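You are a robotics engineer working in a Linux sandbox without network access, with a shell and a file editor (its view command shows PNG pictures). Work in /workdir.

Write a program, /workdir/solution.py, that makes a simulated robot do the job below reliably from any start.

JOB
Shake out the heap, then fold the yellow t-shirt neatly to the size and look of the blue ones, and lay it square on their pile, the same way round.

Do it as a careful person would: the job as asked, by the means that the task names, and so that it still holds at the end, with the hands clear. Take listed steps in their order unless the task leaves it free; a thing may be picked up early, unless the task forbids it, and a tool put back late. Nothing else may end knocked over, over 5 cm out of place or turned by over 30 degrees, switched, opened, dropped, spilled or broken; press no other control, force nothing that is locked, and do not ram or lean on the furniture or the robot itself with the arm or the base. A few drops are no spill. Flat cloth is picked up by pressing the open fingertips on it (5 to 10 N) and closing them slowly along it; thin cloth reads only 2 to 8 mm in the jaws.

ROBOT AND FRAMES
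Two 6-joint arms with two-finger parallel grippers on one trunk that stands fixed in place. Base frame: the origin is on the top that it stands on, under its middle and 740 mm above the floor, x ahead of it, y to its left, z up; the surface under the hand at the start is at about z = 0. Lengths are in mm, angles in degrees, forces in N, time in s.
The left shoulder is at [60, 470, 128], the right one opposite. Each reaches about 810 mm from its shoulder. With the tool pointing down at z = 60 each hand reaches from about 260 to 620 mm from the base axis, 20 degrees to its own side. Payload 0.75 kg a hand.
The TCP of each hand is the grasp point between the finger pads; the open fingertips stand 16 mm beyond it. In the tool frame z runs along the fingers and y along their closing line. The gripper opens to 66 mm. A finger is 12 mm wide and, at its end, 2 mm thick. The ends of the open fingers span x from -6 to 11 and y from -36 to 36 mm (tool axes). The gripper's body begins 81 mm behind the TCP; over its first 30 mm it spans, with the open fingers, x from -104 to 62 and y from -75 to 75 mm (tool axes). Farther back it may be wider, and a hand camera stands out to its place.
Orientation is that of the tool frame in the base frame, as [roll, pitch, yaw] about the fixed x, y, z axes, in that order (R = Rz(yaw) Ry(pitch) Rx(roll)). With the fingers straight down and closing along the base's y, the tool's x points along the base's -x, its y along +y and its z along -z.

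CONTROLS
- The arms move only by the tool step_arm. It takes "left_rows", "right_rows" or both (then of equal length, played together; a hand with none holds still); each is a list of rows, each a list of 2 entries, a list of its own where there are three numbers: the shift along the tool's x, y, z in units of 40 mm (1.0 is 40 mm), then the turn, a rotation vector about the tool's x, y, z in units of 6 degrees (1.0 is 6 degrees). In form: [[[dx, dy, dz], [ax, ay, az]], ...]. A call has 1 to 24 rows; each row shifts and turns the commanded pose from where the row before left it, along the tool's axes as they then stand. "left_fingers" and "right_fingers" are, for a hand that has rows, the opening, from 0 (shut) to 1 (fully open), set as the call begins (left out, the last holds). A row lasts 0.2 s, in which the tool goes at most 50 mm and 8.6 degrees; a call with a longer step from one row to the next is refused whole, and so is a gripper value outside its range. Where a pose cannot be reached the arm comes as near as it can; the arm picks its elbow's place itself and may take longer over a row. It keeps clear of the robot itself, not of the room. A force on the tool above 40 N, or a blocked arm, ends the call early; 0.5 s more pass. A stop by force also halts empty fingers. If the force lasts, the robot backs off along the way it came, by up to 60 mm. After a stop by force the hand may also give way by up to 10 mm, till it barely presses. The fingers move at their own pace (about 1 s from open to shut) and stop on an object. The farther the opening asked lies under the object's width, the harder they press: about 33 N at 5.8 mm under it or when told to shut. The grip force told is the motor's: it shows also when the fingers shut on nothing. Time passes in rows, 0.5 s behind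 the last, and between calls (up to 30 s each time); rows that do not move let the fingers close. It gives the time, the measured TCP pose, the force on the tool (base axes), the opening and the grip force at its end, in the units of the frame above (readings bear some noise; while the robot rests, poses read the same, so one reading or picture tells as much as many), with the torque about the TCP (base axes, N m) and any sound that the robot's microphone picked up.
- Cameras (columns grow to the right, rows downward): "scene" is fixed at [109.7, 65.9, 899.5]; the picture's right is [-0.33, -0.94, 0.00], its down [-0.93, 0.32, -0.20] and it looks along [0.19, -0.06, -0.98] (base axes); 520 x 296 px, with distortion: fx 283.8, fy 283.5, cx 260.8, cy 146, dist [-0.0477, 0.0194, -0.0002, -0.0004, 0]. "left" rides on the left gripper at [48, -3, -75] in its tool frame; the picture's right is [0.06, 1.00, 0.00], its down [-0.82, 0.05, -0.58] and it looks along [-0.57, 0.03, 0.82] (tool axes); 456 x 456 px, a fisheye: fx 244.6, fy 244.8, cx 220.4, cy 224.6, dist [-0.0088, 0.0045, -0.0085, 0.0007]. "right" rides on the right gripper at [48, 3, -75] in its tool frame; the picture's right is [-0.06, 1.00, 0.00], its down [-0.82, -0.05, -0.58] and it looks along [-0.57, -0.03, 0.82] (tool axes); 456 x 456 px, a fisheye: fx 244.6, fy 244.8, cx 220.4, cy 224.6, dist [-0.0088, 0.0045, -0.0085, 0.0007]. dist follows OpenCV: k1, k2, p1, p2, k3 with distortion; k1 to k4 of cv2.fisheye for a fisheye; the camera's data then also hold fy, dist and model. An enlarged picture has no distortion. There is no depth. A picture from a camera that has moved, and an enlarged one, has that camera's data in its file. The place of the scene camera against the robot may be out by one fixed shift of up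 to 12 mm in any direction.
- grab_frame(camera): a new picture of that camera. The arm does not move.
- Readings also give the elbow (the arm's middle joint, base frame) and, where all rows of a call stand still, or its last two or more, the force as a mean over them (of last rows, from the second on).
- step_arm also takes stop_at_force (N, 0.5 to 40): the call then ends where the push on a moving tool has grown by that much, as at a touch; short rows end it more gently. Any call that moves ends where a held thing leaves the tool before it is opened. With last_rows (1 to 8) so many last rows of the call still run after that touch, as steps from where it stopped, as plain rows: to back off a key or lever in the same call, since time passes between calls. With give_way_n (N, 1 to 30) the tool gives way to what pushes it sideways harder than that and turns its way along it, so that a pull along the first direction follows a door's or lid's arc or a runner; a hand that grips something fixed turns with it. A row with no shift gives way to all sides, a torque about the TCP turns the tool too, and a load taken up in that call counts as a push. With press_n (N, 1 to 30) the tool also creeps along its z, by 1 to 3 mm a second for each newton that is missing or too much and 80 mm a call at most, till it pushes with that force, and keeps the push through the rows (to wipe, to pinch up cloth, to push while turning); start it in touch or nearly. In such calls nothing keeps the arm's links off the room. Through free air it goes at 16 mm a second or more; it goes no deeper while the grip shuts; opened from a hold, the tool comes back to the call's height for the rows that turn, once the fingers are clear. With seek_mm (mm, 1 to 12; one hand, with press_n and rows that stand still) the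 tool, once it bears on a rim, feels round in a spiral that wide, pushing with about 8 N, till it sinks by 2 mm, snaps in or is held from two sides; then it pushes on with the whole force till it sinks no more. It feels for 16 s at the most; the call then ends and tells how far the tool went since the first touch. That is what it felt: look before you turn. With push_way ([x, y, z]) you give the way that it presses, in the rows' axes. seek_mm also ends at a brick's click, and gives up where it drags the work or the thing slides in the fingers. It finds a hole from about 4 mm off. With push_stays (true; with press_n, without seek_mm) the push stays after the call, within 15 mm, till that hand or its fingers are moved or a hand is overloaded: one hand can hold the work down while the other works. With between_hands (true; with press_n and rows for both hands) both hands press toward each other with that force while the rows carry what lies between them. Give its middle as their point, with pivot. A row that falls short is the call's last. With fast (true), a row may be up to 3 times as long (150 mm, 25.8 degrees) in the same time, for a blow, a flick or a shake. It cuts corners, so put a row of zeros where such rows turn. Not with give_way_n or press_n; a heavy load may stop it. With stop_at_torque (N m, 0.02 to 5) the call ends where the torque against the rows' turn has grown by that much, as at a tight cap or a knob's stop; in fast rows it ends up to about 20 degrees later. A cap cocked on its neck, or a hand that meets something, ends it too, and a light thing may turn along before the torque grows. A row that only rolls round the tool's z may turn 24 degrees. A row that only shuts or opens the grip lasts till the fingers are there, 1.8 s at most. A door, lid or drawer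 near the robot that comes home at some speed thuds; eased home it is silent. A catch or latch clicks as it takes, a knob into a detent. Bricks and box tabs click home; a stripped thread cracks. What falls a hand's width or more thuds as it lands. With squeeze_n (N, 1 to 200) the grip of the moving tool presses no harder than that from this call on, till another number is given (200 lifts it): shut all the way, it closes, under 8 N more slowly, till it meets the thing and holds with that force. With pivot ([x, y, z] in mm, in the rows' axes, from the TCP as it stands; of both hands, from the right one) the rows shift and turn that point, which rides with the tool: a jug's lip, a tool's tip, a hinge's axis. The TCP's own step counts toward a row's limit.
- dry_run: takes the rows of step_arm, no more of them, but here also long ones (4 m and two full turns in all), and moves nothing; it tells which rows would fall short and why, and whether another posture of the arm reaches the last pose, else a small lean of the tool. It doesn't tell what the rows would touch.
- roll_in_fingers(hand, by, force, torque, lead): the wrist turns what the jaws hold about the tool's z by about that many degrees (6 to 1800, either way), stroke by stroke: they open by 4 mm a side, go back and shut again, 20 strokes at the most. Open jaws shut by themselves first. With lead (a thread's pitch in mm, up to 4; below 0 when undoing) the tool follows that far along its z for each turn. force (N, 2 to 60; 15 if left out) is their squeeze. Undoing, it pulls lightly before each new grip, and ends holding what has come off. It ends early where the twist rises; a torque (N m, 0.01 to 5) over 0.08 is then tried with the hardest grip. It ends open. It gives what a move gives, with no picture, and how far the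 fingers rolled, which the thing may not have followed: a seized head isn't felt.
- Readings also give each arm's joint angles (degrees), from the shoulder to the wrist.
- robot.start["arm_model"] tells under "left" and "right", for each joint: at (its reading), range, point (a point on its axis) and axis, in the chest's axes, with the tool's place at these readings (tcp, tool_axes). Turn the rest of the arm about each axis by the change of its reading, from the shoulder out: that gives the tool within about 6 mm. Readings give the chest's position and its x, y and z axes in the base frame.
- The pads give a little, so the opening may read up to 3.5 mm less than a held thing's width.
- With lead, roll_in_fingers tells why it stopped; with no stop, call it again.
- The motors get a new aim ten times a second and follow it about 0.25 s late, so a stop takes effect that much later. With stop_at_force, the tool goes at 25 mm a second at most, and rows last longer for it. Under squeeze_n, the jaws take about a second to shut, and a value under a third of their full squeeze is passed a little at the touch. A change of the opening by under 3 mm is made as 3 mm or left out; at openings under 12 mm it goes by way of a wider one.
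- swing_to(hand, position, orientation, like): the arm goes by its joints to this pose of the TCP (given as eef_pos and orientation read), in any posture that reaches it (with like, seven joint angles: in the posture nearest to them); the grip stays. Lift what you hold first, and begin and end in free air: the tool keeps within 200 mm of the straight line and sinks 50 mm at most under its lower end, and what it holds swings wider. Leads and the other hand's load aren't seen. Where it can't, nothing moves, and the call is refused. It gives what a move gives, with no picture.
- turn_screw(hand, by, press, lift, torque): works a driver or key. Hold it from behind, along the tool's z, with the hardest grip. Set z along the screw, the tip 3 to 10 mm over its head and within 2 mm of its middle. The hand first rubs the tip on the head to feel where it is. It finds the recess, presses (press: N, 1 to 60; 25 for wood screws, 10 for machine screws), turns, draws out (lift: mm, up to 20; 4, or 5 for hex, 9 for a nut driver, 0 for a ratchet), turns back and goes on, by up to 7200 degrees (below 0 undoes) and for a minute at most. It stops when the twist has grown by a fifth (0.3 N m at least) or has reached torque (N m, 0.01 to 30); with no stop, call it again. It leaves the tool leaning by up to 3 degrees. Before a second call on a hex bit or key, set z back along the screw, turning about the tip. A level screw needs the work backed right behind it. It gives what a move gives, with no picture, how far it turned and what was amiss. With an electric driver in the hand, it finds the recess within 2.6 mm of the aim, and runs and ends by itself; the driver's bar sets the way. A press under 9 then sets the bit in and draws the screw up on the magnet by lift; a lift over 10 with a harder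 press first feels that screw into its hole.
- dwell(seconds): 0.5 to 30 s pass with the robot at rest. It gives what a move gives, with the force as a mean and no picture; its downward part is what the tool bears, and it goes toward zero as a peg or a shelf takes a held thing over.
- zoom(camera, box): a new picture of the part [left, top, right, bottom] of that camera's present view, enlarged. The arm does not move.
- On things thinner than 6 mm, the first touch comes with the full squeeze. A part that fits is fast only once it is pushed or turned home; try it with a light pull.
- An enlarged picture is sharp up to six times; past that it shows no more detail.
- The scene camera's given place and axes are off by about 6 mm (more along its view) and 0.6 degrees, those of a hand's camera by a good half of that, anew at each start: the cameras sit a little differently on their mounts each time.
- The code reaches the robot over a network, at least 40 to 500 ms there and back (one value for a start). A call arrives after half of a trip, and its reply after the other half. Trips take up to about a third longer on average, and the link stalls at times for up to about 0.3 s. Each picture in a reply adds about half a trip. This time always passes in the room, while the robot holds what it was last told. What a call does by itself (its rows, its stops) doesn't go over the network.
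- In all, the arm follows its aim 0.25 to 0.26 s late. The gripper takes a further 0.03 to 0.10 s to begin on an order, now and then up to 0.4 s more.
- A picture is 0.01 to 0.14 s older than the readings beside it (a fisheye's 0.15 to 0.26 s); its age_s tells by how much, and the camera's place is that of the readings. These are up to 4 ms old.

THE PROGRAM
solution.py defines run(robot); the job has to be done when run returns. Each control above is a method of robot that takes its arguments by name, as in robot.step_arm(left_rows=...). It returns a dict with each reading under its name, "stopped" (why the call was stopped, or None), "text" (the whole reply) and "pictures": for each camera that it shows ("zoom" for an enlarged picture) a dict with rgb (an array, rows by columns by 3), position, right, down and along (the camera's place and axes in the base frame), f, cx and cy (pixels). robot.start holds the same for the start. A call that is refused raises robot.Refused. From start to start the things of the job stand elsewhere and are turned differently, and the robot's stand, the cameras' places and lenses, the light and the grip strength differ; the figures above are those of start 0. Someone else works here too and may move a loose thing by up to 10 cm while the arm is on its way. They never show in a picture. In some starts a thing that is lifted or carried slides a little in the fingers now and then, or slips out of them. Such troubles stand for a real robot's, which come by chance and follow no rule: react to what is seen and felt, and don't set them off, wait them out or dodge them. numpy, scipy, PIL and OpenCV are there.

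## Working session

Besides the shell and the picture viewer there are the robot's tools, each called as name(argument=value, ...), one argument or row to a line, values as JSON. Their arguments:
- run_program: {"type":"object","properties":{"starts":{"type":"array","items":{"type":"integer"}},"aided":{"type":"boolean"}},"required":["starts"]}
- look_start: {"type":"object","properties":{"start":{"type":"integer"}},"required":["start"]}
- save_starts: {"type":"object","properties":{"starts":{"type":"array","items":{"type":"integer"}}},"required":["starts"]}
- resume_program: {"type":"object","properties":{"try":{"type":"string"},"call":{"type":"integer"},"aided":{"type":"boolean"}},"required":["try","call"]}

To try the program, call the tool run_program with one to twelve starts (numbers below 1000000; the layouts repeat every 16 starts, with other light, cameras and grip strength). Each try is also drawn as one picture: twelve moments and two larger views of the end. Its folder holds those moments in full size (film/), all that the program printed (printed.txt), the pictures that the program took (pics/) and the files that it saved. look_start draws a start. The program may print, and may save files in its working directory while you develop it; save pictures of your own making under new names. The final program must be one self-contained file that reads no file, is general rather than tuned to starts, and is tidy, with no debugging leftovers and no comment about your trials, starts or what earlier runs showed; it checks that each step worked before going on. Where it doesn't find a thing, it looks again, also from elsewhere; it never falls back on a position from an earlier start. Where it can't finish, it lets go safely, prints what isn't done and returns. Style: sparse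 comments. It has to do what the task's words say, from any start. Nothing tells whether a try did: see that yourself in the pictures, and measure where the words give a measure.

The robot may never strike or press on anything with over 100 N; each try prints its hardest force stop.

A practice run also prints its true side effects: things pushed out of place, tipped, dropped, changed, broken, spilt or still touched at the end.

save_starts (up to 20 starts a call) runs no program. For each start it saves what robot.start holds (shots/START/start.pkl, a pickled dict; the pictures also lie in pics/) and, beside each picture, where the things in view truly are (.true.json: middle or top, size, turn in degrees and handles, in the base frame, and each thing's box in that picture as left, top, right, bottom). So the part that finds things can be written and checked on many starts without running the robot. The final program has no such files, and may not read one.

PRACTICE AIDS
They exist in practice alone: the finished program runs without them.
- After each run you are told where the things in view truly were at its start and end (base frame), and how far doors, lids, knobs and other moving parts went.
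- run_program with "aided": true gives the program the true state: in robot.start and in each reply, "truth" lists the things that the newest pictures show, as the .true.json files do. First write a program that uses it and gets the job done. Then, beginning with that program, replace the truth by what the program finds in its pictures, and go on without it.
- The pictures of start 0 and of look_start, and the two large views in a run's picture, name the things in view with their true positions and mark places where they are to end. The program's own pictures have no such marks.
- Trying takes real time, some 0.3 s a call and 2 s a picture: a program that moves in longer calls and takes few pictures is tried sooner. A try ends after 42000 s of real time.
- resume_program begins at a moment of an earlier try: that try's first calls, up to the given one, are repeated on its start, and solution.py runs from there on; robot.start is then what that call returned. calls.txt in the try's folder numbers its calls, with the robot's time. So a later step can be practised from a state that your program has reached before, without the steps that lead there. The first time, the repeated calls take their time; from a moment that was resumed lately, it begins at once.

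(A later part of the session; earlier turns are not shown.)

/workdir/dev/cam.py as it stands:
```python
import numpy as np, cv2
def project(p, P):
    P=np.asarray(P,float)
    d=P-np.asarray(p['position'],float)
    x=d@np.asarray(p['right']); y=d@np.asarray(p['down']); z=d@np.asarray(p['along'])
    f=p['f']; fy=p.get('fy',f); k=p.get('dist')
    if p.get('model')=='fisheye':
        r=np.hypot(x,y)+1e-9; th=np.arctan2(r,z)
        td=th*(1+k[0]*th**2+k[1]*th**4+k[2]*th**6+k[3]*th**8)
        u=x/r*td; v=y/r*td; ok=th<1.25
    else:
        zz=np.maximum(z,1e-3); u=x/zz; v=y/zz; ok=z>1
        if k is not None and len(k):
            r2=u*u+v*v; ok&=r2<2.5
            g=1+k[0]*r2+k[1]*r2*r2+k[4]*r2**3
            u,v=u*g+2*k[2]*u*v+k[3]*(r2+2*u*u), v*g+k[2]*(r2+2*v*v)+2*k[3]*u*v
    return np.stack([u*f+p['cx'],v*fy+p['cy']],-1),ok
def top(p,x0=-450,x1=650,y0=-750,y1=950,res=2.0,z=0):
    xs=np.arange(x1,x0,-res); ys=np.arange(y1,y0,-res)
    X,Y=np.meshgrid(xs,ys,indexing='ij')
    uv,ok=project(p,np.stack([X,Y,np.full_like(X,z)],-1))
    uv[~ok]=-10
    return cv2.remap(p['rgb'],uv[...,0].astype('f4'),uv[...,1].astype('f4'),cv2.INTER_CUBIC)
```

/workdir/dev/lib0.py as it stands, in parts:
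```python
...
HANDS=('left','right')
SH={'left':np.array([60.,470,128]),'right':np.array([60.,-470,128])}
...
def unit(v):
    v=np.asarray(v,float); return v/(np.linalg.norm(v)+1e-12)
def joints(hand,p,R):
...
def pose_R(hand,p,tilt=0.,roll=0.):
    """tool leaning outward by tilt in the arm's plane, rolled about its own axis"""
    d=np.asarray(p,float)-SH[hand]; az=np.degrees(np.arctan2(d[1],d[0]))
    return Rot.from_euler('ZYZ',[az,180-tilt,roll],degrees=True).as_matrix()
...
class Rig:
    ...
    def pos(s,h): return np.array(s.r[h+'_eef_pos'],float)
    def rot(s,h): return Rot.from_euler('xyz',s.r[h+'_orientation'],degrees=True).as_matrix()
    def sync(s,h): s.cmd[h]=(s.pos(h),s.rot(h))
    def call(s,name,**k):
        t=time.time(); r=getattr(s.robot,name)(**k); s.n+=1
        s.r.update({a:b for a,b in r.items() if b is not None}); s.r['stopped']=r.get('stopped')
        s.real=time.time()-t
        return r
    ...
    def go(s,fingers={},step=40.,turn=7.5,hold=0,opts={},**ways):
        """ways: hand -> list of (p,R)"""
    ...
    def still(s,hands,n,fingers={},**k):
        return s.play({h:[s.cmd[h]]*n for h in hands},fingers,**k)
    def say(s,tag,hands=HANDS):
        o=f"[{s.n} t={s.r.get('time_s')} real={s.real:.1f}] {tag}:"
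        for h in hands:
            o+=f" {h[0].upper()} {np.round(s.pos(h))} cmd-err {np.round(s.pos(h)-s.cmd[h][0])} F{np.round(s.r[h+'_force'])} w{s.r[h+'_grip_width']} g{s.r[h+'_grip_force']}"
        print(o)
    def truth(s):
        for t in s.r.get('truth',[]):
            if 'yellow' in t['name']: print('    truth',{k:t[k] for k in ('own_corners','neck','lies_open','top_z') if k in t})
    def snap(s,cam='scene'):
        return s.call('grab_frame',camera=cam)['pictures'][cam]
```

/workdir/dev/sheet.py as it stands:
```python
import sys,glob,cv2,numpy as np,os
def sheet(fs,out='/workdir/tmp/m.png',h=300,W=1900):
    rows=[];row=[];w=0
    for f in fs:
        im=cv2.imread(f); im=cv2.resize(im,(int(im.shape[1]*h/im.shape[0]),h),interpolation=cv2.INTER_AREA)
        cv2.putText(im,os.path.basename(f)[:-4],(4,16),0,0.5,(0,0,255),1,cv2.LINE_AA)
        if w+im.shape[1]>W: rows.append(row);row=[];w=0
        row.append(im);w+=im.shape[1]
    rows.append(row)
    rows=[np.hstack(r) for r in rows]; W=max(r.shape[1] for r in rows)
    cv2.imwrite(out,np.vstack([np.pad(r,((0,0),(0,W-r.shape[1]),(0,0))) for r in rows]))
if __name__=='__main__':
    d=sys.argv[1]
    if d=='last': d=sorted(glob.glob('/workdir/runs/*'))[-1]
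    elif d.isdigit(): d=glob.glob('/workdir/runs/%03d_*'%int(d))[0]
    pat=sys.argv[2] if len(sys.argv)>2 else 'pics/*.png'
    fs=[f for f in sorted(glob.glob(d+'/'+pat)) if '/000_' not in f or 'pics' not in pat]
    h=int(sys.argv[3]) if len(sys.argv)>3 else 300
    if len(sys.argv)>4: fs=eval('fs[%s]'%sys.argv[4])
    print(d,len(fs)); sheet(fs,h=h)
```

View /workdir/tmp/m.png

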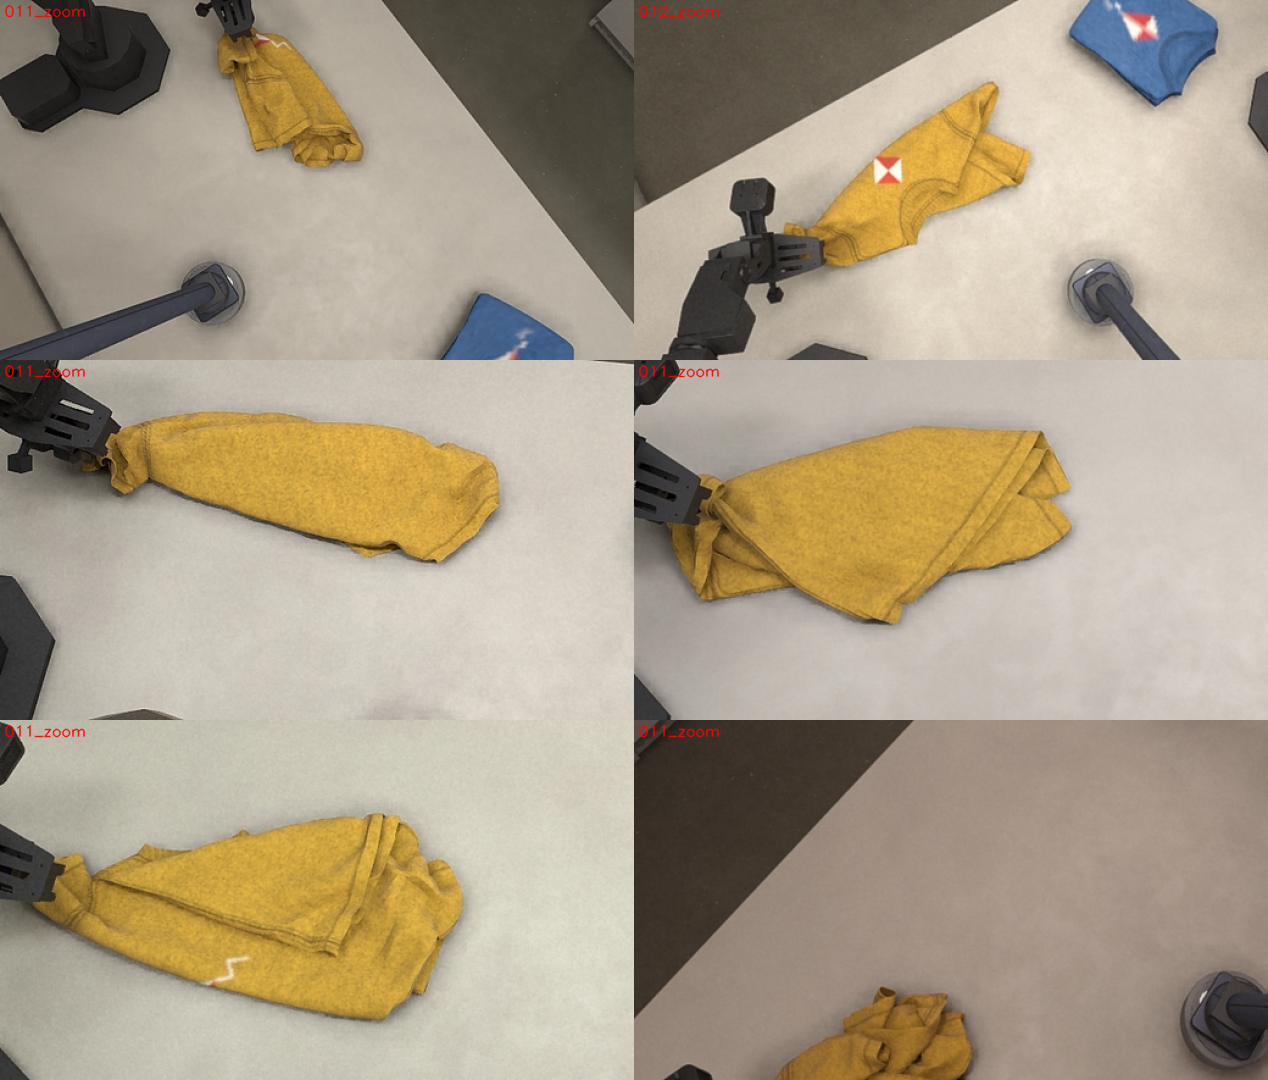

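View /workdir/tmp/m2.png

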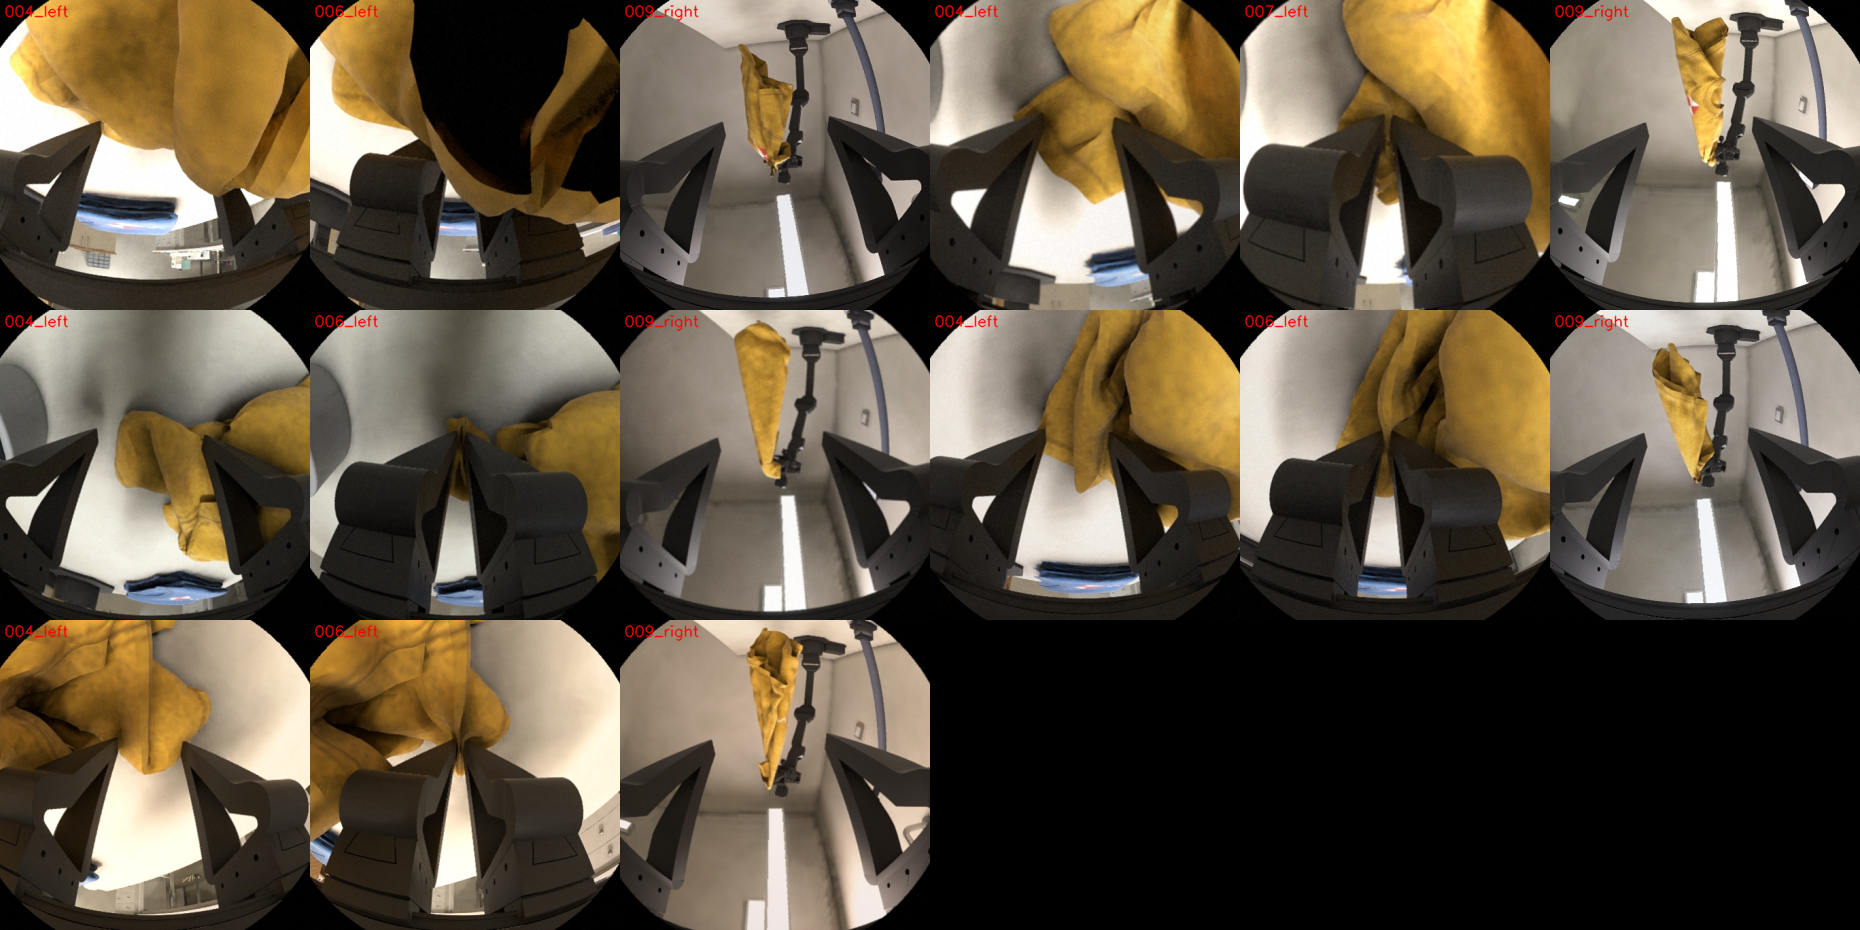

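```bash
cd /workdir; cat > dev/e4.py <<'EOF'
import os
def run(robot):
    g=Rig(robot); sc=robot.start['pictures']['scene']; D=[]
    def shot(h):
        tip=g.pos(h)+16*g.rot(h)[:,2]
        uv,_=project(sc,tip); u,v=uv
        if not(20<u<500 and 15<v<281): return
        box=[int(max(0,u-52)),int(max(0,v-30)),int(min(520,u+52)),int(min(296,v+30))]
        z=g.call('zoom',camera='scene',box=box)['pictures']['zoom']
        D.append(dict(h=h,pic=z,p=g.pos(h),R=g.rot(h),cmd=g.cmd[h]))
    P=[]
    for pl,pr,tilt in (([430,200,30],[430,-130,30],35),([140,190,30],[110,-170,30],35),([330,330,30],[450,20,30],35),([300,100,200],[300,-100,200],45)):
        W={}
        for h,p in (('left',pl),('right',pr)):
            R=pose_R(h,p,tilt); p=np.array(p,float); c=g.cmd[h][0]
            W[h]=[([c[0],c[1],max(c[2],170)],None),([p[0],p[1],max(p[2],170)],R),(p,R)]
        g.go(**W,fingers={'left':0,'right':0},step=48)
        for h in HANDS: shot(h)
        if pl[2]<100:
            for z in (15,10,5,0,-5):
                g.go(**{h:([*g.cmd[h][0][:2],z],None) for h in HANDS},hold=2)
                P.append([(h,g.cmd[h][0],g.pos(h),g.r[h+'_force']) for h in HANDS])
                if z==10:
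                    for h in HANDS: shot(h)
    pickle.dump((D,P,sc,robot.start['truth']),open('cal.pkl','wb'))
EOF
cat dev/cam.py dev/lib0.py dev/e4.py > solution.py
```

```text
(no output)
```

run_program(
  starts=[0,1,2,3,6,14],
  aided=true,
)

```text
start 0: the program ran to its end; ended at 34 s after 33 calls; force stops 5, the hardest at 59 N; side effects: none; picture: runs/007_start0/film.png
truly, at the start (base frame, mm): yellow t-shirt middle [224.0, 17.0, 32.0], its own corners (two of the hem, then the upper outer ends) [[220.0, 96.0, 1.0], [228.0, 24.0, 1.0], [126.0, -32.0, 1.0], [301.0, 72.0, 1.0]], the middle of its top edge [202.0, -67.0, 5.0], 21% lying open; folded blue t-shirt middle [310.0, -349.0, 31.0], turned 93.0 degrees; folded blue t-shirt middle [298.0, -355.0, 10.0], turned 91.0 degrees
truly, at the end (base frame, mm): yellow t-shirt middle [224.0, 17.0, 32.0], its own corners (two of the hem, then the upper outer ends) [[220.0, 96.0, 1.0], [228.0, 24.0, 1.0], [126.0, -32.0, 1.0], [301.0, 72.0, 1.0]], the middle of its top edge [202.0, -67.0, 5.0], 21% lying open; folded blue t-shirt middle [310.0, -349.0, 31.0], turned 93.0 degrees; folded blue t-shirt middle [298.0, -355.0, 10.0], turned 91.0 degrees
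  stopped: stopped in row 2 (left hand): the force on the tool passed its limit at 56 N (the readings are from after the stop); the commanded pose is now the measured one
  stopped: stopped in row 2 (right hand): the force on the tool passed its limit at 56 N (the readings are from after the stop); the commanded pose is now the measured one
  stopped: stopped in row 2 (right hand): the force on the tool passed its limit at 59 N (the readings are from after the stop); the commanded pose is now the measured one
  stopped: stopped in row 2 (right hand): the force on the tool passed its limit at 52 N (the readings are from after the stop); the commanded pose is now the measured one
  stopped: stopped in row 1 (right hand): the force on the tool passed its limit at 52 N (the readings are from after the stop); the commanded pose is now the measured one

start 1: the program ran to its end; ended at 31 s after 29 calls; force stops 7, the hardest at 65 N; side effects: none; picture: runs/007_start1/film.png
truly, at the start (base frame, mm): yellow t-shirt middle [252.0, -30.0, 35.0], its own corners (two of the hem, then the upper outer ends) [[208.0, -23.0, 1.0], [258.0, -3.0, 2.0], [368.0, -21.0, 1.0], [212.0, -88.0, 1.0]], the middle of its top edge [282.0, -31.0, 56.0], 18% lying open; folded blue t-shirt middle [339.0, -425.0, 31.0], turned 81.0 degrees; folded blue t-shirt middle [329.0, -422.0, 10.0], turned 79.0 degrees
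truly, at the end (base frame, mm): yellow t-shirt middle [252.0, -30.0, 35.0], its own corners (two of the hem, then the upper outer ends) [[208.0, -23.0, 1.0], [258.0, -3.0, 2.0], [368.0, -21.0, 1.0], [212.0, -88.0, 1.0]], the middle of its top edge [282.0, -31.0, 56.0], 18% lying open; folded blue t-shirt middle [339.0, -425.0, 31.0], turned 81.0 degrees; folded blue t-shirt middle [329.0, -422.0, 10.0], turned 79.0 degrees
  stopped: stopped in row 2 (right hand): the force on the tool passed its limit at 65 N (the readings are from after the stop); the commanded pose is now the measured one
  stopped: stopped in row 2 (right hand): the force on the tool passed its limit at 50 N (the readings are from after the stop); the commanded pose is now the measured one
  stopped: stopped in row 2 (right hand): the force on the tool passed its limit at 56 N (the readings are from after the stop); the commanded pose is now the measured one
  stopped: stopped in row 2 (right hand): the force on the tool passed its limit at 49 N (the readings are from after the stop); the commanded pose is now the measured one
  stopped: stopped in row 2 (left hand): the force on the tool passed its limit at 54 N (the readings are from after the stop); the commanded pose is now the measured one
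  stopped: stopped in row 3 (left hand): the force on the tool passed its limit at 51 N (the readings are from after the stop); the commanded pose is now the measured one
  stopped: stopped in row 2 (left hand): the force on the tool passed its limit at 51 N (the readings are from after the stop); the commanded pose is now the measured one

start 2: the program ran to its end; ended at 30 s after 32 calls; force stops 4, the hardest at 73 N; side effects: none; picture: runs/007_start2/film.png
truly, at the start (base frame, mm): yellow t-shirt middle [274.0, -33.0, 32.0], its own corners (two of the hem, then the upper outer ends) [[270.0, 46.0, 1.0], [278.0, -26.0, 1.0], [176.0, -82.0, 1.0], [351.0, 22.0, 1.0]], the middle of its top edge [252.0, -117.0, 5.0], 21% lying open; folded blue t-shirt middle [305.0, -359.0, 31.0], turned 115.0 degrees; folded blue t-shirt middle [298.0, -365.0, 10.0], turned 112.0 degrees
truly, at the end (base frame, mm): yellow t-shirt middle [274.0, -33.0, 32.0], its own corners (two of the hem, then the upper outer ends) [[270.0, 46.0, 1.0], [278.0, -26.0, 1.0], [176.0, -82.0, 1.0], [351.0, 22.0, 1.0]], the middle of its top edge [252.0, -117.0, 5.0], 21% lying open; folded blue t-shirt middle [305.0, -359.0, 31.0], turned 115.0 degrees; folded blue t-shirt middle [298.0, -365.0, 10.0], turned 112.0 degrees
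  stopped: stopped in row 2 (right hand): the force on the tool passed its limit at 60 N (the readings are from after the stop); the commanded pose is now the measured one
  stopped: stopped in row 2 (right hand): the force on the tool passed its limit at 51 N (the readings are from after the stop); the commanded pose is now the measured one
  stopped: stopped in row 2 (left hand): the force on the tool passed its limit at 53 N (the readings are from after the stop); the commanded pose is now the measured one
  stopped: stopped in row 3 (right hand): the force on the tool passed its limit at 73 N (the readings are from after the stop); the commanded pose is now the measured one

start 3: the program ran to its end; ended at 35 s after 33 calls; force stops 10, the hardest at 54 N; side effects: none; picture: runs/007_start3/film.png
truly, at the start (base frame, mm): yellow t-shirt middle [224.0, 17.0, 32.0], its own corners (two of the hem, then the upper outer ends) [[220.0, 96.0, 1.0], [228.0, 24.0, 1.0], [126.0, -32.0, 1.0], [301.0, 72.0, 1.0]], the middle of its top edge [202.0, -67.0, 5.0], 21% lying open; folded blue t-shirt middle [325.0, -299.0, 31.0], turned 111.0 degrees; folded blue t-shirt middle [317.0, -307.0, 10.0], turned 108.0 degrees
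truly, at the end (base frame, mm): yellow t-shirt middle [224.0, 17.0, 32.0], its own corners (two of the hem, then the upper outer ends) [[220.0, 96.0, 1.0], [228.0, 24.0, 1.0], [126.0, -32.0, 1.0], [301.0, 72.0, 1.0]], the middle of its top edge [202.0, -67.0, 5.0], 21% lying open; folded blue t-shirt middle [325.0, -298.0, 31.0], turned 111.0 degrees; folded blue t-shirt middle [317.0, -307.0, 10.0], turned 108.0 degrees
  stopped: stopped in row 3 (left hand): the force on the tool passed its limit at 48 N (the readings are from after the stop); the commanded pose is now the measured one
  stopped: stopped in row 3 (left hand): the force on the tool passed its limit at 48 N (the readings are from after the stop); the commanded pose is now the measured one
  stopped: stopped in row 3 (left hand): the force on the tool passed its limit at 46 N (the readings are from after the stop); the commanded pose is now the measured one
  stopped: stopped in row 3 (left hand): the force on the tool passed its limit at 50 N (the readings are from after the stop); the commanded pose is now the measured one
  stopped: stopped in row 2 (left hand): the force on the tool passed its limit at 50 N (the readings are from after the stop); the commanded pose is now the measured one
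  stopped: stopped in row 2 (left hand): the force on the tool passed its limit at 52 N (the readings are from after the stop); the commanded pose is now the measured one
  stopped: stopped in row 3 (left hand): the force on the tool passed its limit at 50 N (the readings are from after the stop); the commanded pose is now the measured one
  stopped: stopped in row 2 (left hand): the force on the tool passed its limit at 54 N (the readings are from after the stop); the commanded pose is now the measured one
  stopped: stopped in row 2 (left hand): the force on the tool passed its limit at 48 N (the readings are from after the stop); the commanded pose is now the measured one
  stopped: stopped in row 2 (left hand): the force on the tool passed its limit at 54 N (the readings are from after the stop); the commanded pose is now the measured one

start 6: the program ran to its end; ended at 32 s after 33 calls; force stops 5, the hardest at 54 N; side effects: none; picture: runs/007_start6/film.png
truly, at the start (base frame, mm): yellow t-shirt middle [228.0, 20.0, 35.0], its own corners (two of the hem, then the upper outer ends) [[272.0, 13.0, 1.0], [222.0, -7.0, 2.0], [112.0, 10.0, 1.0], [268.0, 78.0, 1.0]], the middle of its top edge [198.0, 21.0, 56.0], 18% lying open; folded blue t-shirt middle [305.0, -332.0, 31.0], turned 66.0 degrees; folded blue t-shirt middle [296.0, -337.0, 10.0], turned 64.0 degrees
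truly, at the end (base frame, mm): yellow t-shirt middle [228.0, 20.0, 35.0], its own corners (two of the hem, then the upper outer ends) [[272.0, 13.0, 1.0], [222.0, -7.0, 2.0], [112.0, 10.0, 1.0], [268.0, 78.0, 1.0]], the middle of its top edge [198.0, 21.0, 56.0], 18% lying open; folded blue t-shirt middle [305.0, -332.0, 31.0], turned 66.0 degrees; folded blue t-shirt middle [296.0, -337.0, 10.0], turned 64.0 degrees
  stopped: stopped in row 3 (left hand): the force on the tool passed its limit at 45 N (the readings are from after the stop); the commanded pose is now the measured one
  stopped: stopped in row 2 (left hand): the force on the tool passed its limit at 46 N (the readings are from after the stop); the commanded pose is now the measured one
  stopped: stopped in row 2 (left hand): the force on the tool passed its limit at 50 N (the readings are from after the stop); the commanded pose is now the measured one
  stopped: stopped in row 2 (left hand): the force on the tool passed its limit at 54 N (the readings are from after the stop); the commanded pose is now the measured one
  stopped: stopped in row 3 (left hand): the force on the tool passed its limit at 44 N (the readings are from after the stop); the commanded pose is now the measured one

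start 14: the program ran to its end; ended at 31 s after 33 calls; force stops 6, the hardest at 60 N; side effects: none; picture: runs/007_start14/film.png
truly, at the start (base frame, mm): yellow t-shirt middle [206.0, 23.0, 32.0], its own corners (two of the hem, then the upper outer ends) [[210.0, -56.0, 1.0], [202.0, 16.0, 1.0], [304.0, 72.0, 1.0], [129.0, -32.0, 1.0]], the middle of its top edge [228.0, 107.0, 5.0], 21% lying open; folded blue t-shirt middle [325.0, -353.0, 31.0], turned 88.0 degrees; folded blue t-shirt middle [315.0, -353.0, 10.0], turned 85.0 degrees
truly, at the end (base frame, mm): yellow t-shirt middle [206.0, 23.0, 32.0], its own corners (two of the hem, then the upper outer ends) [[210.0, -56.0, 1.0], [202.0, 16.0, 1.0], [304.0, 72.0, 1.0], [129.0, -32.0, 1.0]], the middle of its top edge [228.0, 107.0, 5.0], 21% lying open; folded blue t-shirt middle [325.0, -353.0, 31.0], turned 88.0 degrees; folded blue t-shirt middle [315.0, -353.0, 10.0], turned 85.0 degrees
  stopped: stopped in row 2 (left hand): the force on the tool passed its limit at 56 N (the readings are from after the stop); the commanded pose is now the measured one
  stopped: stopped in row 2 (left hand): the force on the tool passed its limit at 48 N (the readings are from after the stop); the commanded pose is now the measured one
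  stopped: stopped in row 2 (left hand): the force on the tool passed its limit at 48 N (the readings are from after the stop); the commanded pose is now the measured one
  stopped: stopped in row 2 (left hand): the force on the tool passed its limit at 60 N (the readings are from after the stop); the commanded pose is now the measured one
  stopped: stopped in row 3 (left hand): the force on the tool passed its limit at 45 N (the readings are from after the stop); the commanded pose is now the measured one
  stopped: stopped in row 2 (left hand): the force on the tool passed its limit at 50 N (the readings are from after the stop); the commanded pose is now the measured one
```

```bash
cd /workdir; python3 -c "
import sys,glob,pickle,cv2,numpy as np; sys.path.insert(0,'dev')
from cam import *
np.set_printoptions(precision=0,suppress=True,linewidth=200)
rows=[]
for s in (0,1,2,3,6,14):
    D,P,sc,tr=pickle.load(open(f'runs/007_start{s}/cal.pkl','rb'))
    for k in range(3):
        print(s,k,*[(h[0], [(round(p[i][2][2]),round(p[i][3][2])) for p in P[k*5:k*5+5]]) for i,h in enumerate('lr')])
    row=[]
    for d in D:
        im=d['pic']['rgb'].copy(); 
        uv,_=project(d['pic'],d['p']+16*d['R'][:,2]+2.5*d['R'][:,0])
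        cv2.circle(im,tuple(int(x) for x in uv),4,(255,0,0),-1)
        im=cv2.getRectSubPix(im,(260,260),tuple(float(x) for x in uv)); row.append(cv2.resize(im,(130,130),interpolation=cv2.INTER_AREA))
    row+=[np.zeros((130,130,3),'u1')]*(14-len(row))
    rows.append(np.hstack(row))
cv2.imwrite('tmp/m.png',np.vstack(rows)[:,:,::-1])
"
```

```text
0 0 ('l', [(20, 3), (17, 10), (17, 20), (17, 31), (17, 0)]) ('r', [(21, 3), (18, 10), (18, 19), (18, 23), (18, 2)])
0 1 ('l', [(30, 3), (26, 3), (22, -4), (18, -3), (18, -1)]) ('r', [(18, 7), (18, 31), (18, 3), (18, 6), (18, 3)])
0 2 ('l', [(43, 3), (38, 3), (33, 3), (28, 4), (26, -4)]) ('r', [(24, 2), (21, 3), (18, 17), (18, 31), (18, 4)])
1 0 ('l', [(20, 3), (16, 5), (16, 13), (16, 20), (16, 26)]) ('r', [(24, 12), (24, 14), (24, 21), (24, 26), (24, 30)])
1 1 ('l', [(18, 2), (17, -2), (17, -2), (17, 2), (16, -2)]) ('r', [(24, 28), (24, 2), (24, 5), (24, 8), (24, 3)])
1 2 ('l', [(17, 4), (16, 24), (16, 0), (16, 2), (16, 2)]) ('r', [(25, 10), (25, 14), (26, 0), (25, 0), (25, 1)])
2 0 ('l', [(20, 2), (18, 8), (18, 16), (18, 22), (18, 26)]) ('r', [(23, 8), (22, 14), (23, 19), (23, 23), (22, 26)])
2 1 ('l', [(19, 7), (19, -1), (19, -1), (19, 2), (19, -2)]) ('r', [(23, 33), (23, 0), (24, 0), (23, 3), (24, 1)])
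2 2 ('l', [(44, 2), (40, 3), (35, 3), (30, 3), (25, 3)]) ('r', [(36, 4), (31, 2), (27, 2), (23, 8), (23, 23)])
3 0 ('l', [(21, 2), (20, 15), (20, 26), (21, 1), (20, 1)]) ('r', [(20, 3), (15, 2), (12, 7), (12, 3), (12, -1)])
3 1 ('l', [(20, 20), (20, 3), (20, 2), (20, 0), (20, 4)]) ('r', [(19, 4), (15, -2), (12, -3), (12, 3), (12, 2)])
3 2 ('l', [(20, 30), (20, 7), (20, 0), (20, 3), (20, 5)]) ('r', [(14, 2), (12, 0), (12, 1), (12, -1), (12, 0)])
6 0 ('l', [(21, 4), (20, 11), (20, 19), (20, 25), (20, 32)]) ('r', [(22, 3), (18, 3), (14, 6), (14, 12), (14, 18)])
6 1 ('l', [(21, 23), (22, 1), (21, 4), (22, 2), (21, 2)]) ('r', [(32, 2), (28, -4), (22, -3), (17, -3), (14, 0)])
6 2 ('l', [(33, 3), (28, 4), (24, 4), (21, 20), (21, 4)]) ('r', [(41, 4), (36, 3), (32, 3), (26, 3), (21, -4)])
14 0 ('l', [(19, 3), (19, 17), (19, 21), (19, 29), (19, 1)]) ('r', [(22, 2), (17, 2), (13, 4), (13, 15), (13, 2)])
14 1 ('l', [(20, 10), (20, 32), (20, 3), (20, 2), (20, 5)]) ('r', [(19, 3), (14, 3), (12, -3), (12, 1), (12, 2)])
14 2 ('l', [(28, 3), (21, 2), (19, 17), (19, 3), (19, 2)]) ('r', [(16, 2), (12, 6), (12, 9), (12, 1), (12, 0)])
```

View /workdir/tmp/m.png

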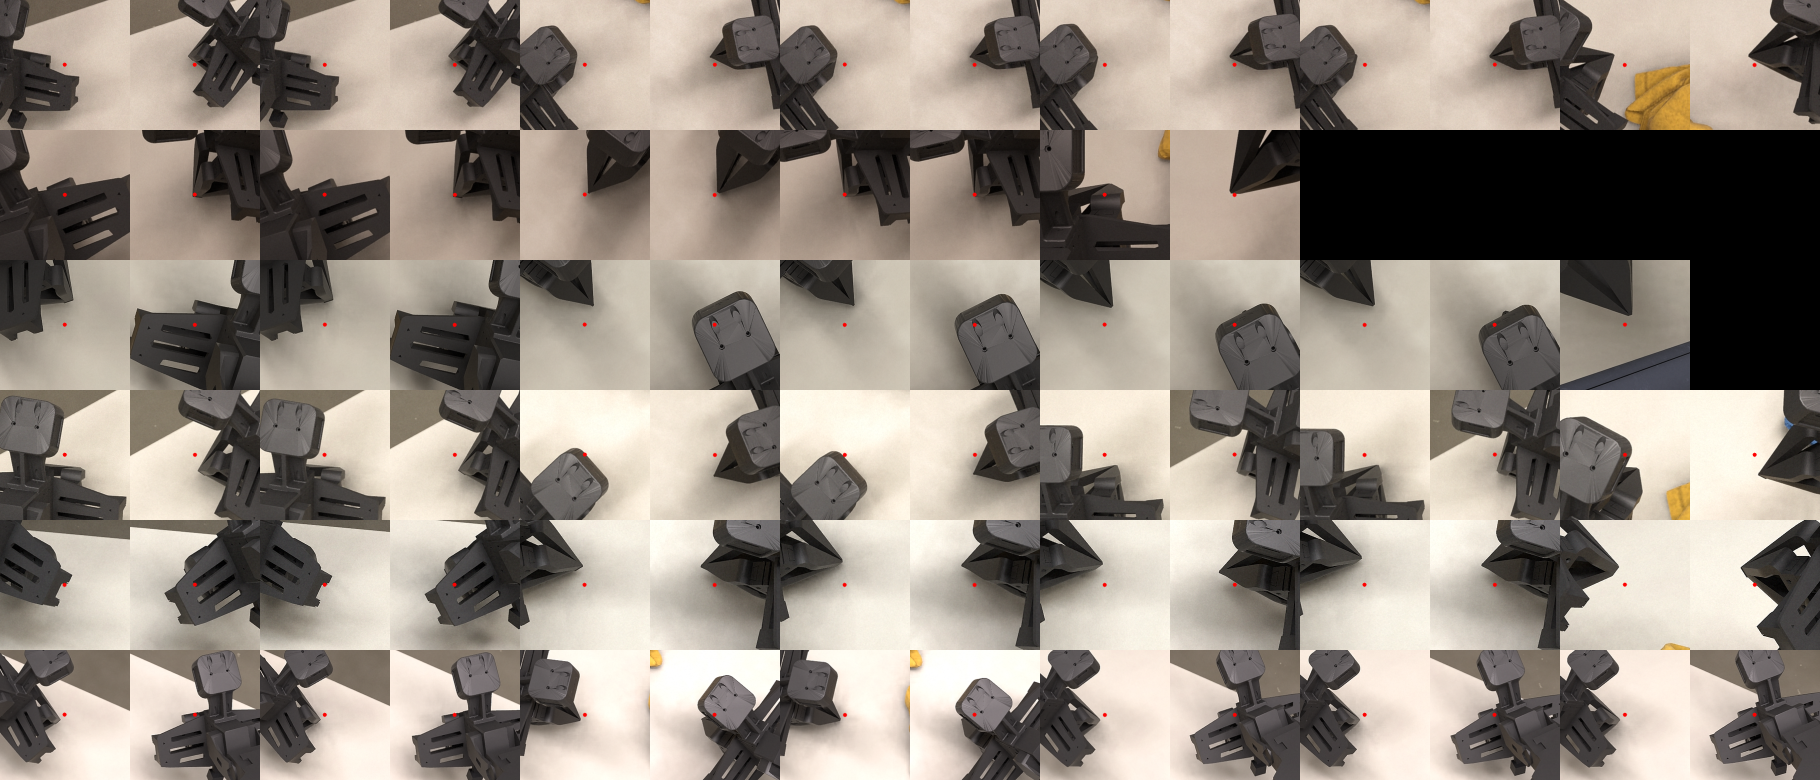

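```bash
cd /workdir; cat >> dev/lib0.py <<'EOF'

import os
_LOG=open('log.txt','a')
def print(*a):
    _LOG.write(' '.join(str(x) for x in a)+'\n'); _LOG.flush()
def reach_ok(h,p,R,m=0):
    q=joints(h,p,R)
    return 200<q['D']<597-m and -100<q['q2']<67 and -100<q['q6']<121 and abs(q['q7'])<165 and abs(q['q5'])<100
def tool_R(phi,tilt):
    """closing line horizontal at heading phi; fingers lean toward heading phi-90 by tilt"""
    return Rot.from_euler('ZY',[phi-90,180-tilt],degrees=True).as_matrix()
def best_R(h,p,phi=None,tol=0,tmax=45,near=None,tpref=0):
    p=np.asarray(p,float); d=p-SH[h]; az=np.degrees(np.arctan2(d[1],d[0])); best=None
    if phi is None: phi=az+90; tol=0
    for dp in np.arange(-tol,tol+1,10):
        for fl in (0,180):
            for t in range(-30,tmax+1,5):
                R=tool_R(phi+dp+fl,t)
                if not reach_ok(h,p,R): continue
                q=joints(h,p,R)
                c=abs(t-tpref)+0.7*abs(dp)+0.1*abs(q['q7'])+0.1*abs(q['q5'])
                if near is not None: c+=0.3*np.degrees(Rot.from_matrix(near.T@R).magnitude())
                if best is None or c<best[0]: best=(c,R)
    return None if best is None else best[1]
def lean_R(h,p,roll=0.,t0=0):
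    for t in range(t0,131,5):
        R=pose_R(h,p,t,roll)
        if reach_ok(h,p,R,2): return R
    print('unreachable',h,p)
    return pose_R(h,p,90,roll)
def tip_off(R):
    return R@np.array([2.5,0,16.])
def tcp_for(R,xy,z=0.):
    """TCP that puts the fingertips' lowest edge on (xy,z)"""
    low=max((R@np.array([x,0,16.]) for x in (-6,11)),key=lambda v:-v[2])
    o=tip_off(R)
    return np.array([xy[0]-o[0],xy[1]-o[1],z-low[2]])
def zoom_xy(g,pic,x0,x1,y0,y1):
    P=np.array([[x,y,0] for x in (x0,x1) for y in (y0,y1)],float)
    uv,_=project(pic,P); a=uv.min(0); b=uv.max(0)
    box=[max(0,int(a[0])),max(0,int(a[1])),min(520,int(b[0])),min(296,int(b[1]))]
    return g.call('zoom',camera='scene',box=box)['pictures']['zoom']
def yellow(g):
    return [t for t in g.r['truth'] if 'yellow' in t['name']][0]
def pinch(g,opening=.65,force=6,high=110,**T):
    """T: hand -> (xy,R)"""
    W={}
    for h,(xy,R) in T.items():
        p=tcp_for(R,xy); c=g.cmd[h][0]
        W[h]=[([c[0],c[1],max(c[2],high)],None),(p+[0,0,high-16],R),(p+[0,0,10],R)]
    g.go(**W,fingers={h:opening for h in T},step=48); g.say('low',T)
    g.still(T,7,press_n=force); g.say('press',T)
    g.still(T,5,{h:0 for h in T},press_n=force); g.say('shut',T)
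PARK={'left':np.array([260,470,200.]),'right':np.array([260,-470,230.])}
def park(g,hands=HANDS,**k):
    W={}
    for h in hands:
        c=g.cmd[h][0]
        W[h]=[([c[0],c[1],max(c[2],140)],None),(PARK[h],pose_R(h,PARK[h]))]
    g.go(**W,step=48,turn=8.4,**k)
def scene0(g):
    return g.snap('scene')
EOF
cat > dev/e5.py <<'EOF'
def run(robot):
    g=Rig.__new__(Rig); g.robot=robot; g.r={}; g.n=0; g.cmd={}
    g.call('dwell',seconds=0.5); g.sync('left'); g.sync('right')
    sc=scene0(g); t=yellow(g); A,B=np.array(t['own_corners'])[:2,:2]; c=np.array(t['centre'][:2])
    g.still(['left'],3,{'left':.65})
    A=A+unit(c-A)*20; B=B+unit(c-B)*20
    pinch(g,left=(A,best_R('left',[*A,16],90,30)),right=(B,best_R('right',[*B,16],0,30)))
    g.snap('left'); g.snap('right')
    def two(c,ang,z,w=125):
        d=np.array([np.cos(np.radians(ang)),np.sin(np.radians(ang)),0])*w; c=np.array([*c,z],float)
        return c+d,c-d
    def ways(L):
        W={h:[] for h in HANDS}
        for a in L:
            for h,p in zip(HANDS,two(*a)): W[h].append((p,lean_R(h,p)))
        return W
    g.go(**ways([((270,80),120,150,110),((290,0),90,300,125),((300,0),90,470,130)]),step=48); g.say('hang'); g.truth()
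    g.snap('left'); g.snap('right'); g.snap()
    g.go(**ways([((285,-60),45,460,130),((280,-120),0,430,130)]),step=48); g.say('turned'); g.truth()
    g.snap()
    g.go(**ways([((280,-60),0,330,130),((280,60),0,190,130),((280,170),0,80,130),((280,260),0,35,130)]),step=48); g.say('laid'); g.truth()
    g.still(HANDS,3,{'left':.6,'right':.6})
    park(g); g.say('parked'); g.truth()
    zoom_xy(g,sc,50,500,-180,320)
EOF
cat dev/cam.py dev/lib0.py dev/e5.py > solution.py
```

```text
(no output)
```

resume_program(
  try="runs/006_start7",
  call=8,
  aided=true,
)

```text
start 7: the program ran to its end; ended at 50 s after 18 calls; force stops 0; side effects: none; picture: runs/008_start7/film.png
truly, at the start (base frame, mm): yellow t-shirt middle [256.0, -27.0, 32.0], its own corners (two of the hem, then the upper outer ends) [[260.0, -106.0, 1.0], [252.0, -34.0, 1.0], [354.0, 22.0, 1.0], [179.0, -82.0, 1.0]], the middle of its top edge [278.0, 57.0, 5.0], 21% lying open; folded blue t-shirt middle [304.0, -425.0, 31.0], turned 100.0 degrees; folded blue t-shirt middle [293.0, -437.0, 10.0], turned 98.0 degrees
truly, at the end (base frame, mm): yellow t-shirt middle [303.0, 77.0, 8.0], its own corners (two of the hem, then the upper outer ends) [[378.0, 254.0, 10.0], [196.0, 281.0, 29.0], [93.0, -18.0, 2.0], [331.0, -28.0, 1.0]], the middle of its top edge [325.0, -113.0, 2.0], 72% lying open; folded blue t-shirt middle [304.0, -425.0, 31.0], turned 100.0 degrees; folded blue t-shirt middle [293.0, -437.0, 10.0], turned 98.0 degrees
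```

```bash
cd /workdir; cat $(ls -d runs/* | tail -1)/log.txt; python3 dev/sheet.py last
```

```text
[4 t=24.8 real=10.9] low: L [221. 179.  24.] cmd-err [ 3.  5. -2.] F[ 2. -1.  2.] w43.2 g0.1 R [339.  26.  28.] cmd-err [10. -4.  2.] F[1. 1. 3.] w42.8 g0.2
[5 t=26.8 real=16.9] press: L [221. 177.  19.] cmd-err [0. 0. 0.] F[ 0. -1.  7.] w42.2 g0.0 R [340.  28.  16.] cmd-err [0. 0. 0.] F[ 3.  6. 11.] w43.2 g0.4
[6 t=29.7 real=32.0] shut: L [220. 178.  18.] cmd-err [0. 0. 0.] F[-1.  4.  8.] w4.4 g27.8 R [336.  30.  16.] cmd-err [0. 0. 0.] F[0. 1. 9.] w3.4 g27.5
[9 t=34.7 real=39.6] hang: L [298. 122. 457.] cmd-err [ -2.  -8. -13.] F[ 0. -2. -1.] w4.1 g27.7 R [ 301. -124.  460.] cmd-err [  1.   6. -10.] F[-2. -1. -6.] w3.1 g28.1
    truth {'own_corners': [[288.0, 125.0, 436.0], [310.0, -133.0, 436.0], [300.0, -154.0, 112.0], [297.0, 65.0, 148.0]], 'neck': [309.0, 86.0, 82.0], 'lies_open': 0.13, 'top_z': 471.0}
[13 t=37.6 real=15.5] turned: L [ 403. -127.  412.] cmd-err [ -7.  -7. -18.] F[-8. 11. -6.] w4.1 g28.0 R [ 156. -121.  431.] cmd-err [ 6. -1.  1.] F[4. 1. 4.] w3.4 g28.1
    truth {'own_corners': [[400.0, -138.0, 395.0], [166.0, -137.0, 411.0], [153.0, -119.0, 81.0], [351.0, -174.0, 123.0]], 'neck': [377.0, -180.0, 59.0], 'lies_open': 0.12, 'top_z': 444.0}
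[15 t=42.9 real=42.7] laid: L [401. 256.  24.] cmd-err [ -9.  -4. -11.] F[ 5. -5. -0.] w4.1 g28.1 R [172. 253.  27.] cmd-err [22. -7. -8.] F[  1. -12.   3.] w3.4 g28.1
    truth {'own_corners': [[383.0, 261.0, 7.0], [181.0, 253.0, 5.0], [94.0, -19.0, 2.0], [331.0, -28.0, 1.0]], 'neck': [325.0, -114.0, 2.0], 'lies_open': 0.7, 'top_z': 34.0}
[17 t=49.9 real=15.6] parked: L [258. 467. 197.] cmd-err [-2. -3. -3.] F[ 3. -2.  2.] w40.1 g0.0 R [ 254. -471.  227.] cmd-err [-6. -1. -3.] F[-3. -0. -4.] w39.4 g0.0
    truth {'own_corners': [[378.0, 254.0, 10.0], [196.0, 281.0, 29.0], [93.0, -18.0, 2.0], [331.0, -28.0, 1.0]], 'neck': [325.0, -113.0, 2.0], 'lies_open': 0.72, 'top_z': 37.0}
/workdir/runs/008_start7 8
```

View /workdir/tmp/m.png

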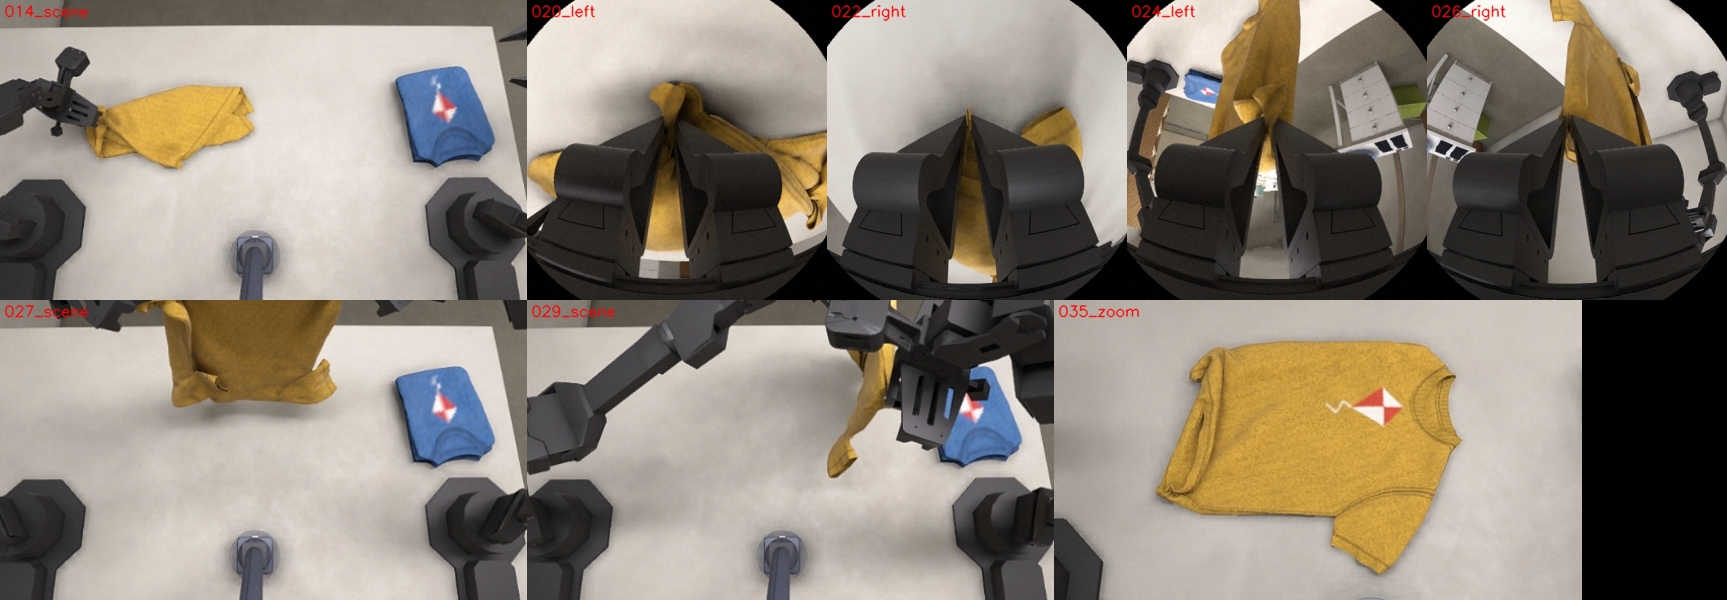

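```bash
cd /workdir; ls dev runs | head -40; cat runs/008_start7/calls.txt; cat runs/008_start7/pics/035_zoom.json; python3 -c "
import sys,json,cv2,numpy as np; sys.path.insert(0,'dev')
from cam import *
p=json.load(open('runs/008_start7/pics/035_zoom.json')); p['rgb']=cv2.imread('runs/008_start7/pics/035_zoom.png')
im=top(p,40,480,-180,340,0.5,5)
for x in range(50,480,50): cv2.line(im,(0,int((480-x)*2)),(im.shape[1],int((480-x)*2)),(0,120,0),1); cv2.putText(im,str(x),(2,int((480-x)*2)),0,.4,(0,0,255))
for y in range(-150,340,50): cv2.line(im,(int((340-y)*2),0),(int((340-y)*2),im.shape[0]),(0,120,0),1); cv2.putText(im,str(y),(int((340-y)*2),12),0,.4,(0,0,255))
cv2.imwrite('tmp/m.png',im)"
```

```text
dev:
cam.py
e1.py
e2.py
e3.py
e4.py
e5.py
lib0.py
sheet.py

runs:
002_start1
003_start0
004_start0
005_start0
006_start0
006_start1
006_start10
006_start11
006_start2
006_start3
006_start4
006_start5
006_start6
006_start7
006_start8
006_start9
007_start0
007_start1
007_start14
007_start2
007_start3
007_start6
008_start7
1 4.4 s step_arm
2 6.1 s step_arm
3 6.2 s grab_frame
4 9.3 s step_arm
5 9.5 s grab_frame
6 13.0 s step_arm
7 13.2 s grab_frame
8 17.7 s step_arm
9 18.9 s dwell
10 19.0 s grab_frame
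11 20.8 s step_arm
12 24.8 s step_arm
13 26.8 s step_arm
14 29.7 s step_arm
15 29.9 s grab_frame
16 30.1 s grab_frame
17 34.7 s step_arm
18 34.9 s grab_frame
19 35.1 s grab_frame
20 35.4 s grab_frame
21 37.6 s step_arm
22 37.8 s grab_frame
23 42.9 s step_arm
24 45.4 s step_arm
25 49.9 s step_arm
26 50.1 s zoom
{"position": [-8.7, -18.6, 839.4], "right": [-0.0192, -0.9998, 0.0], "down": [-0.9616, 0.0185, -0.2738], "along": [0.2738, -0.0053, -0.9618], "f": 595.6, "cx": 326.1, "cy": 165.8, "age_s": 0.101}
```

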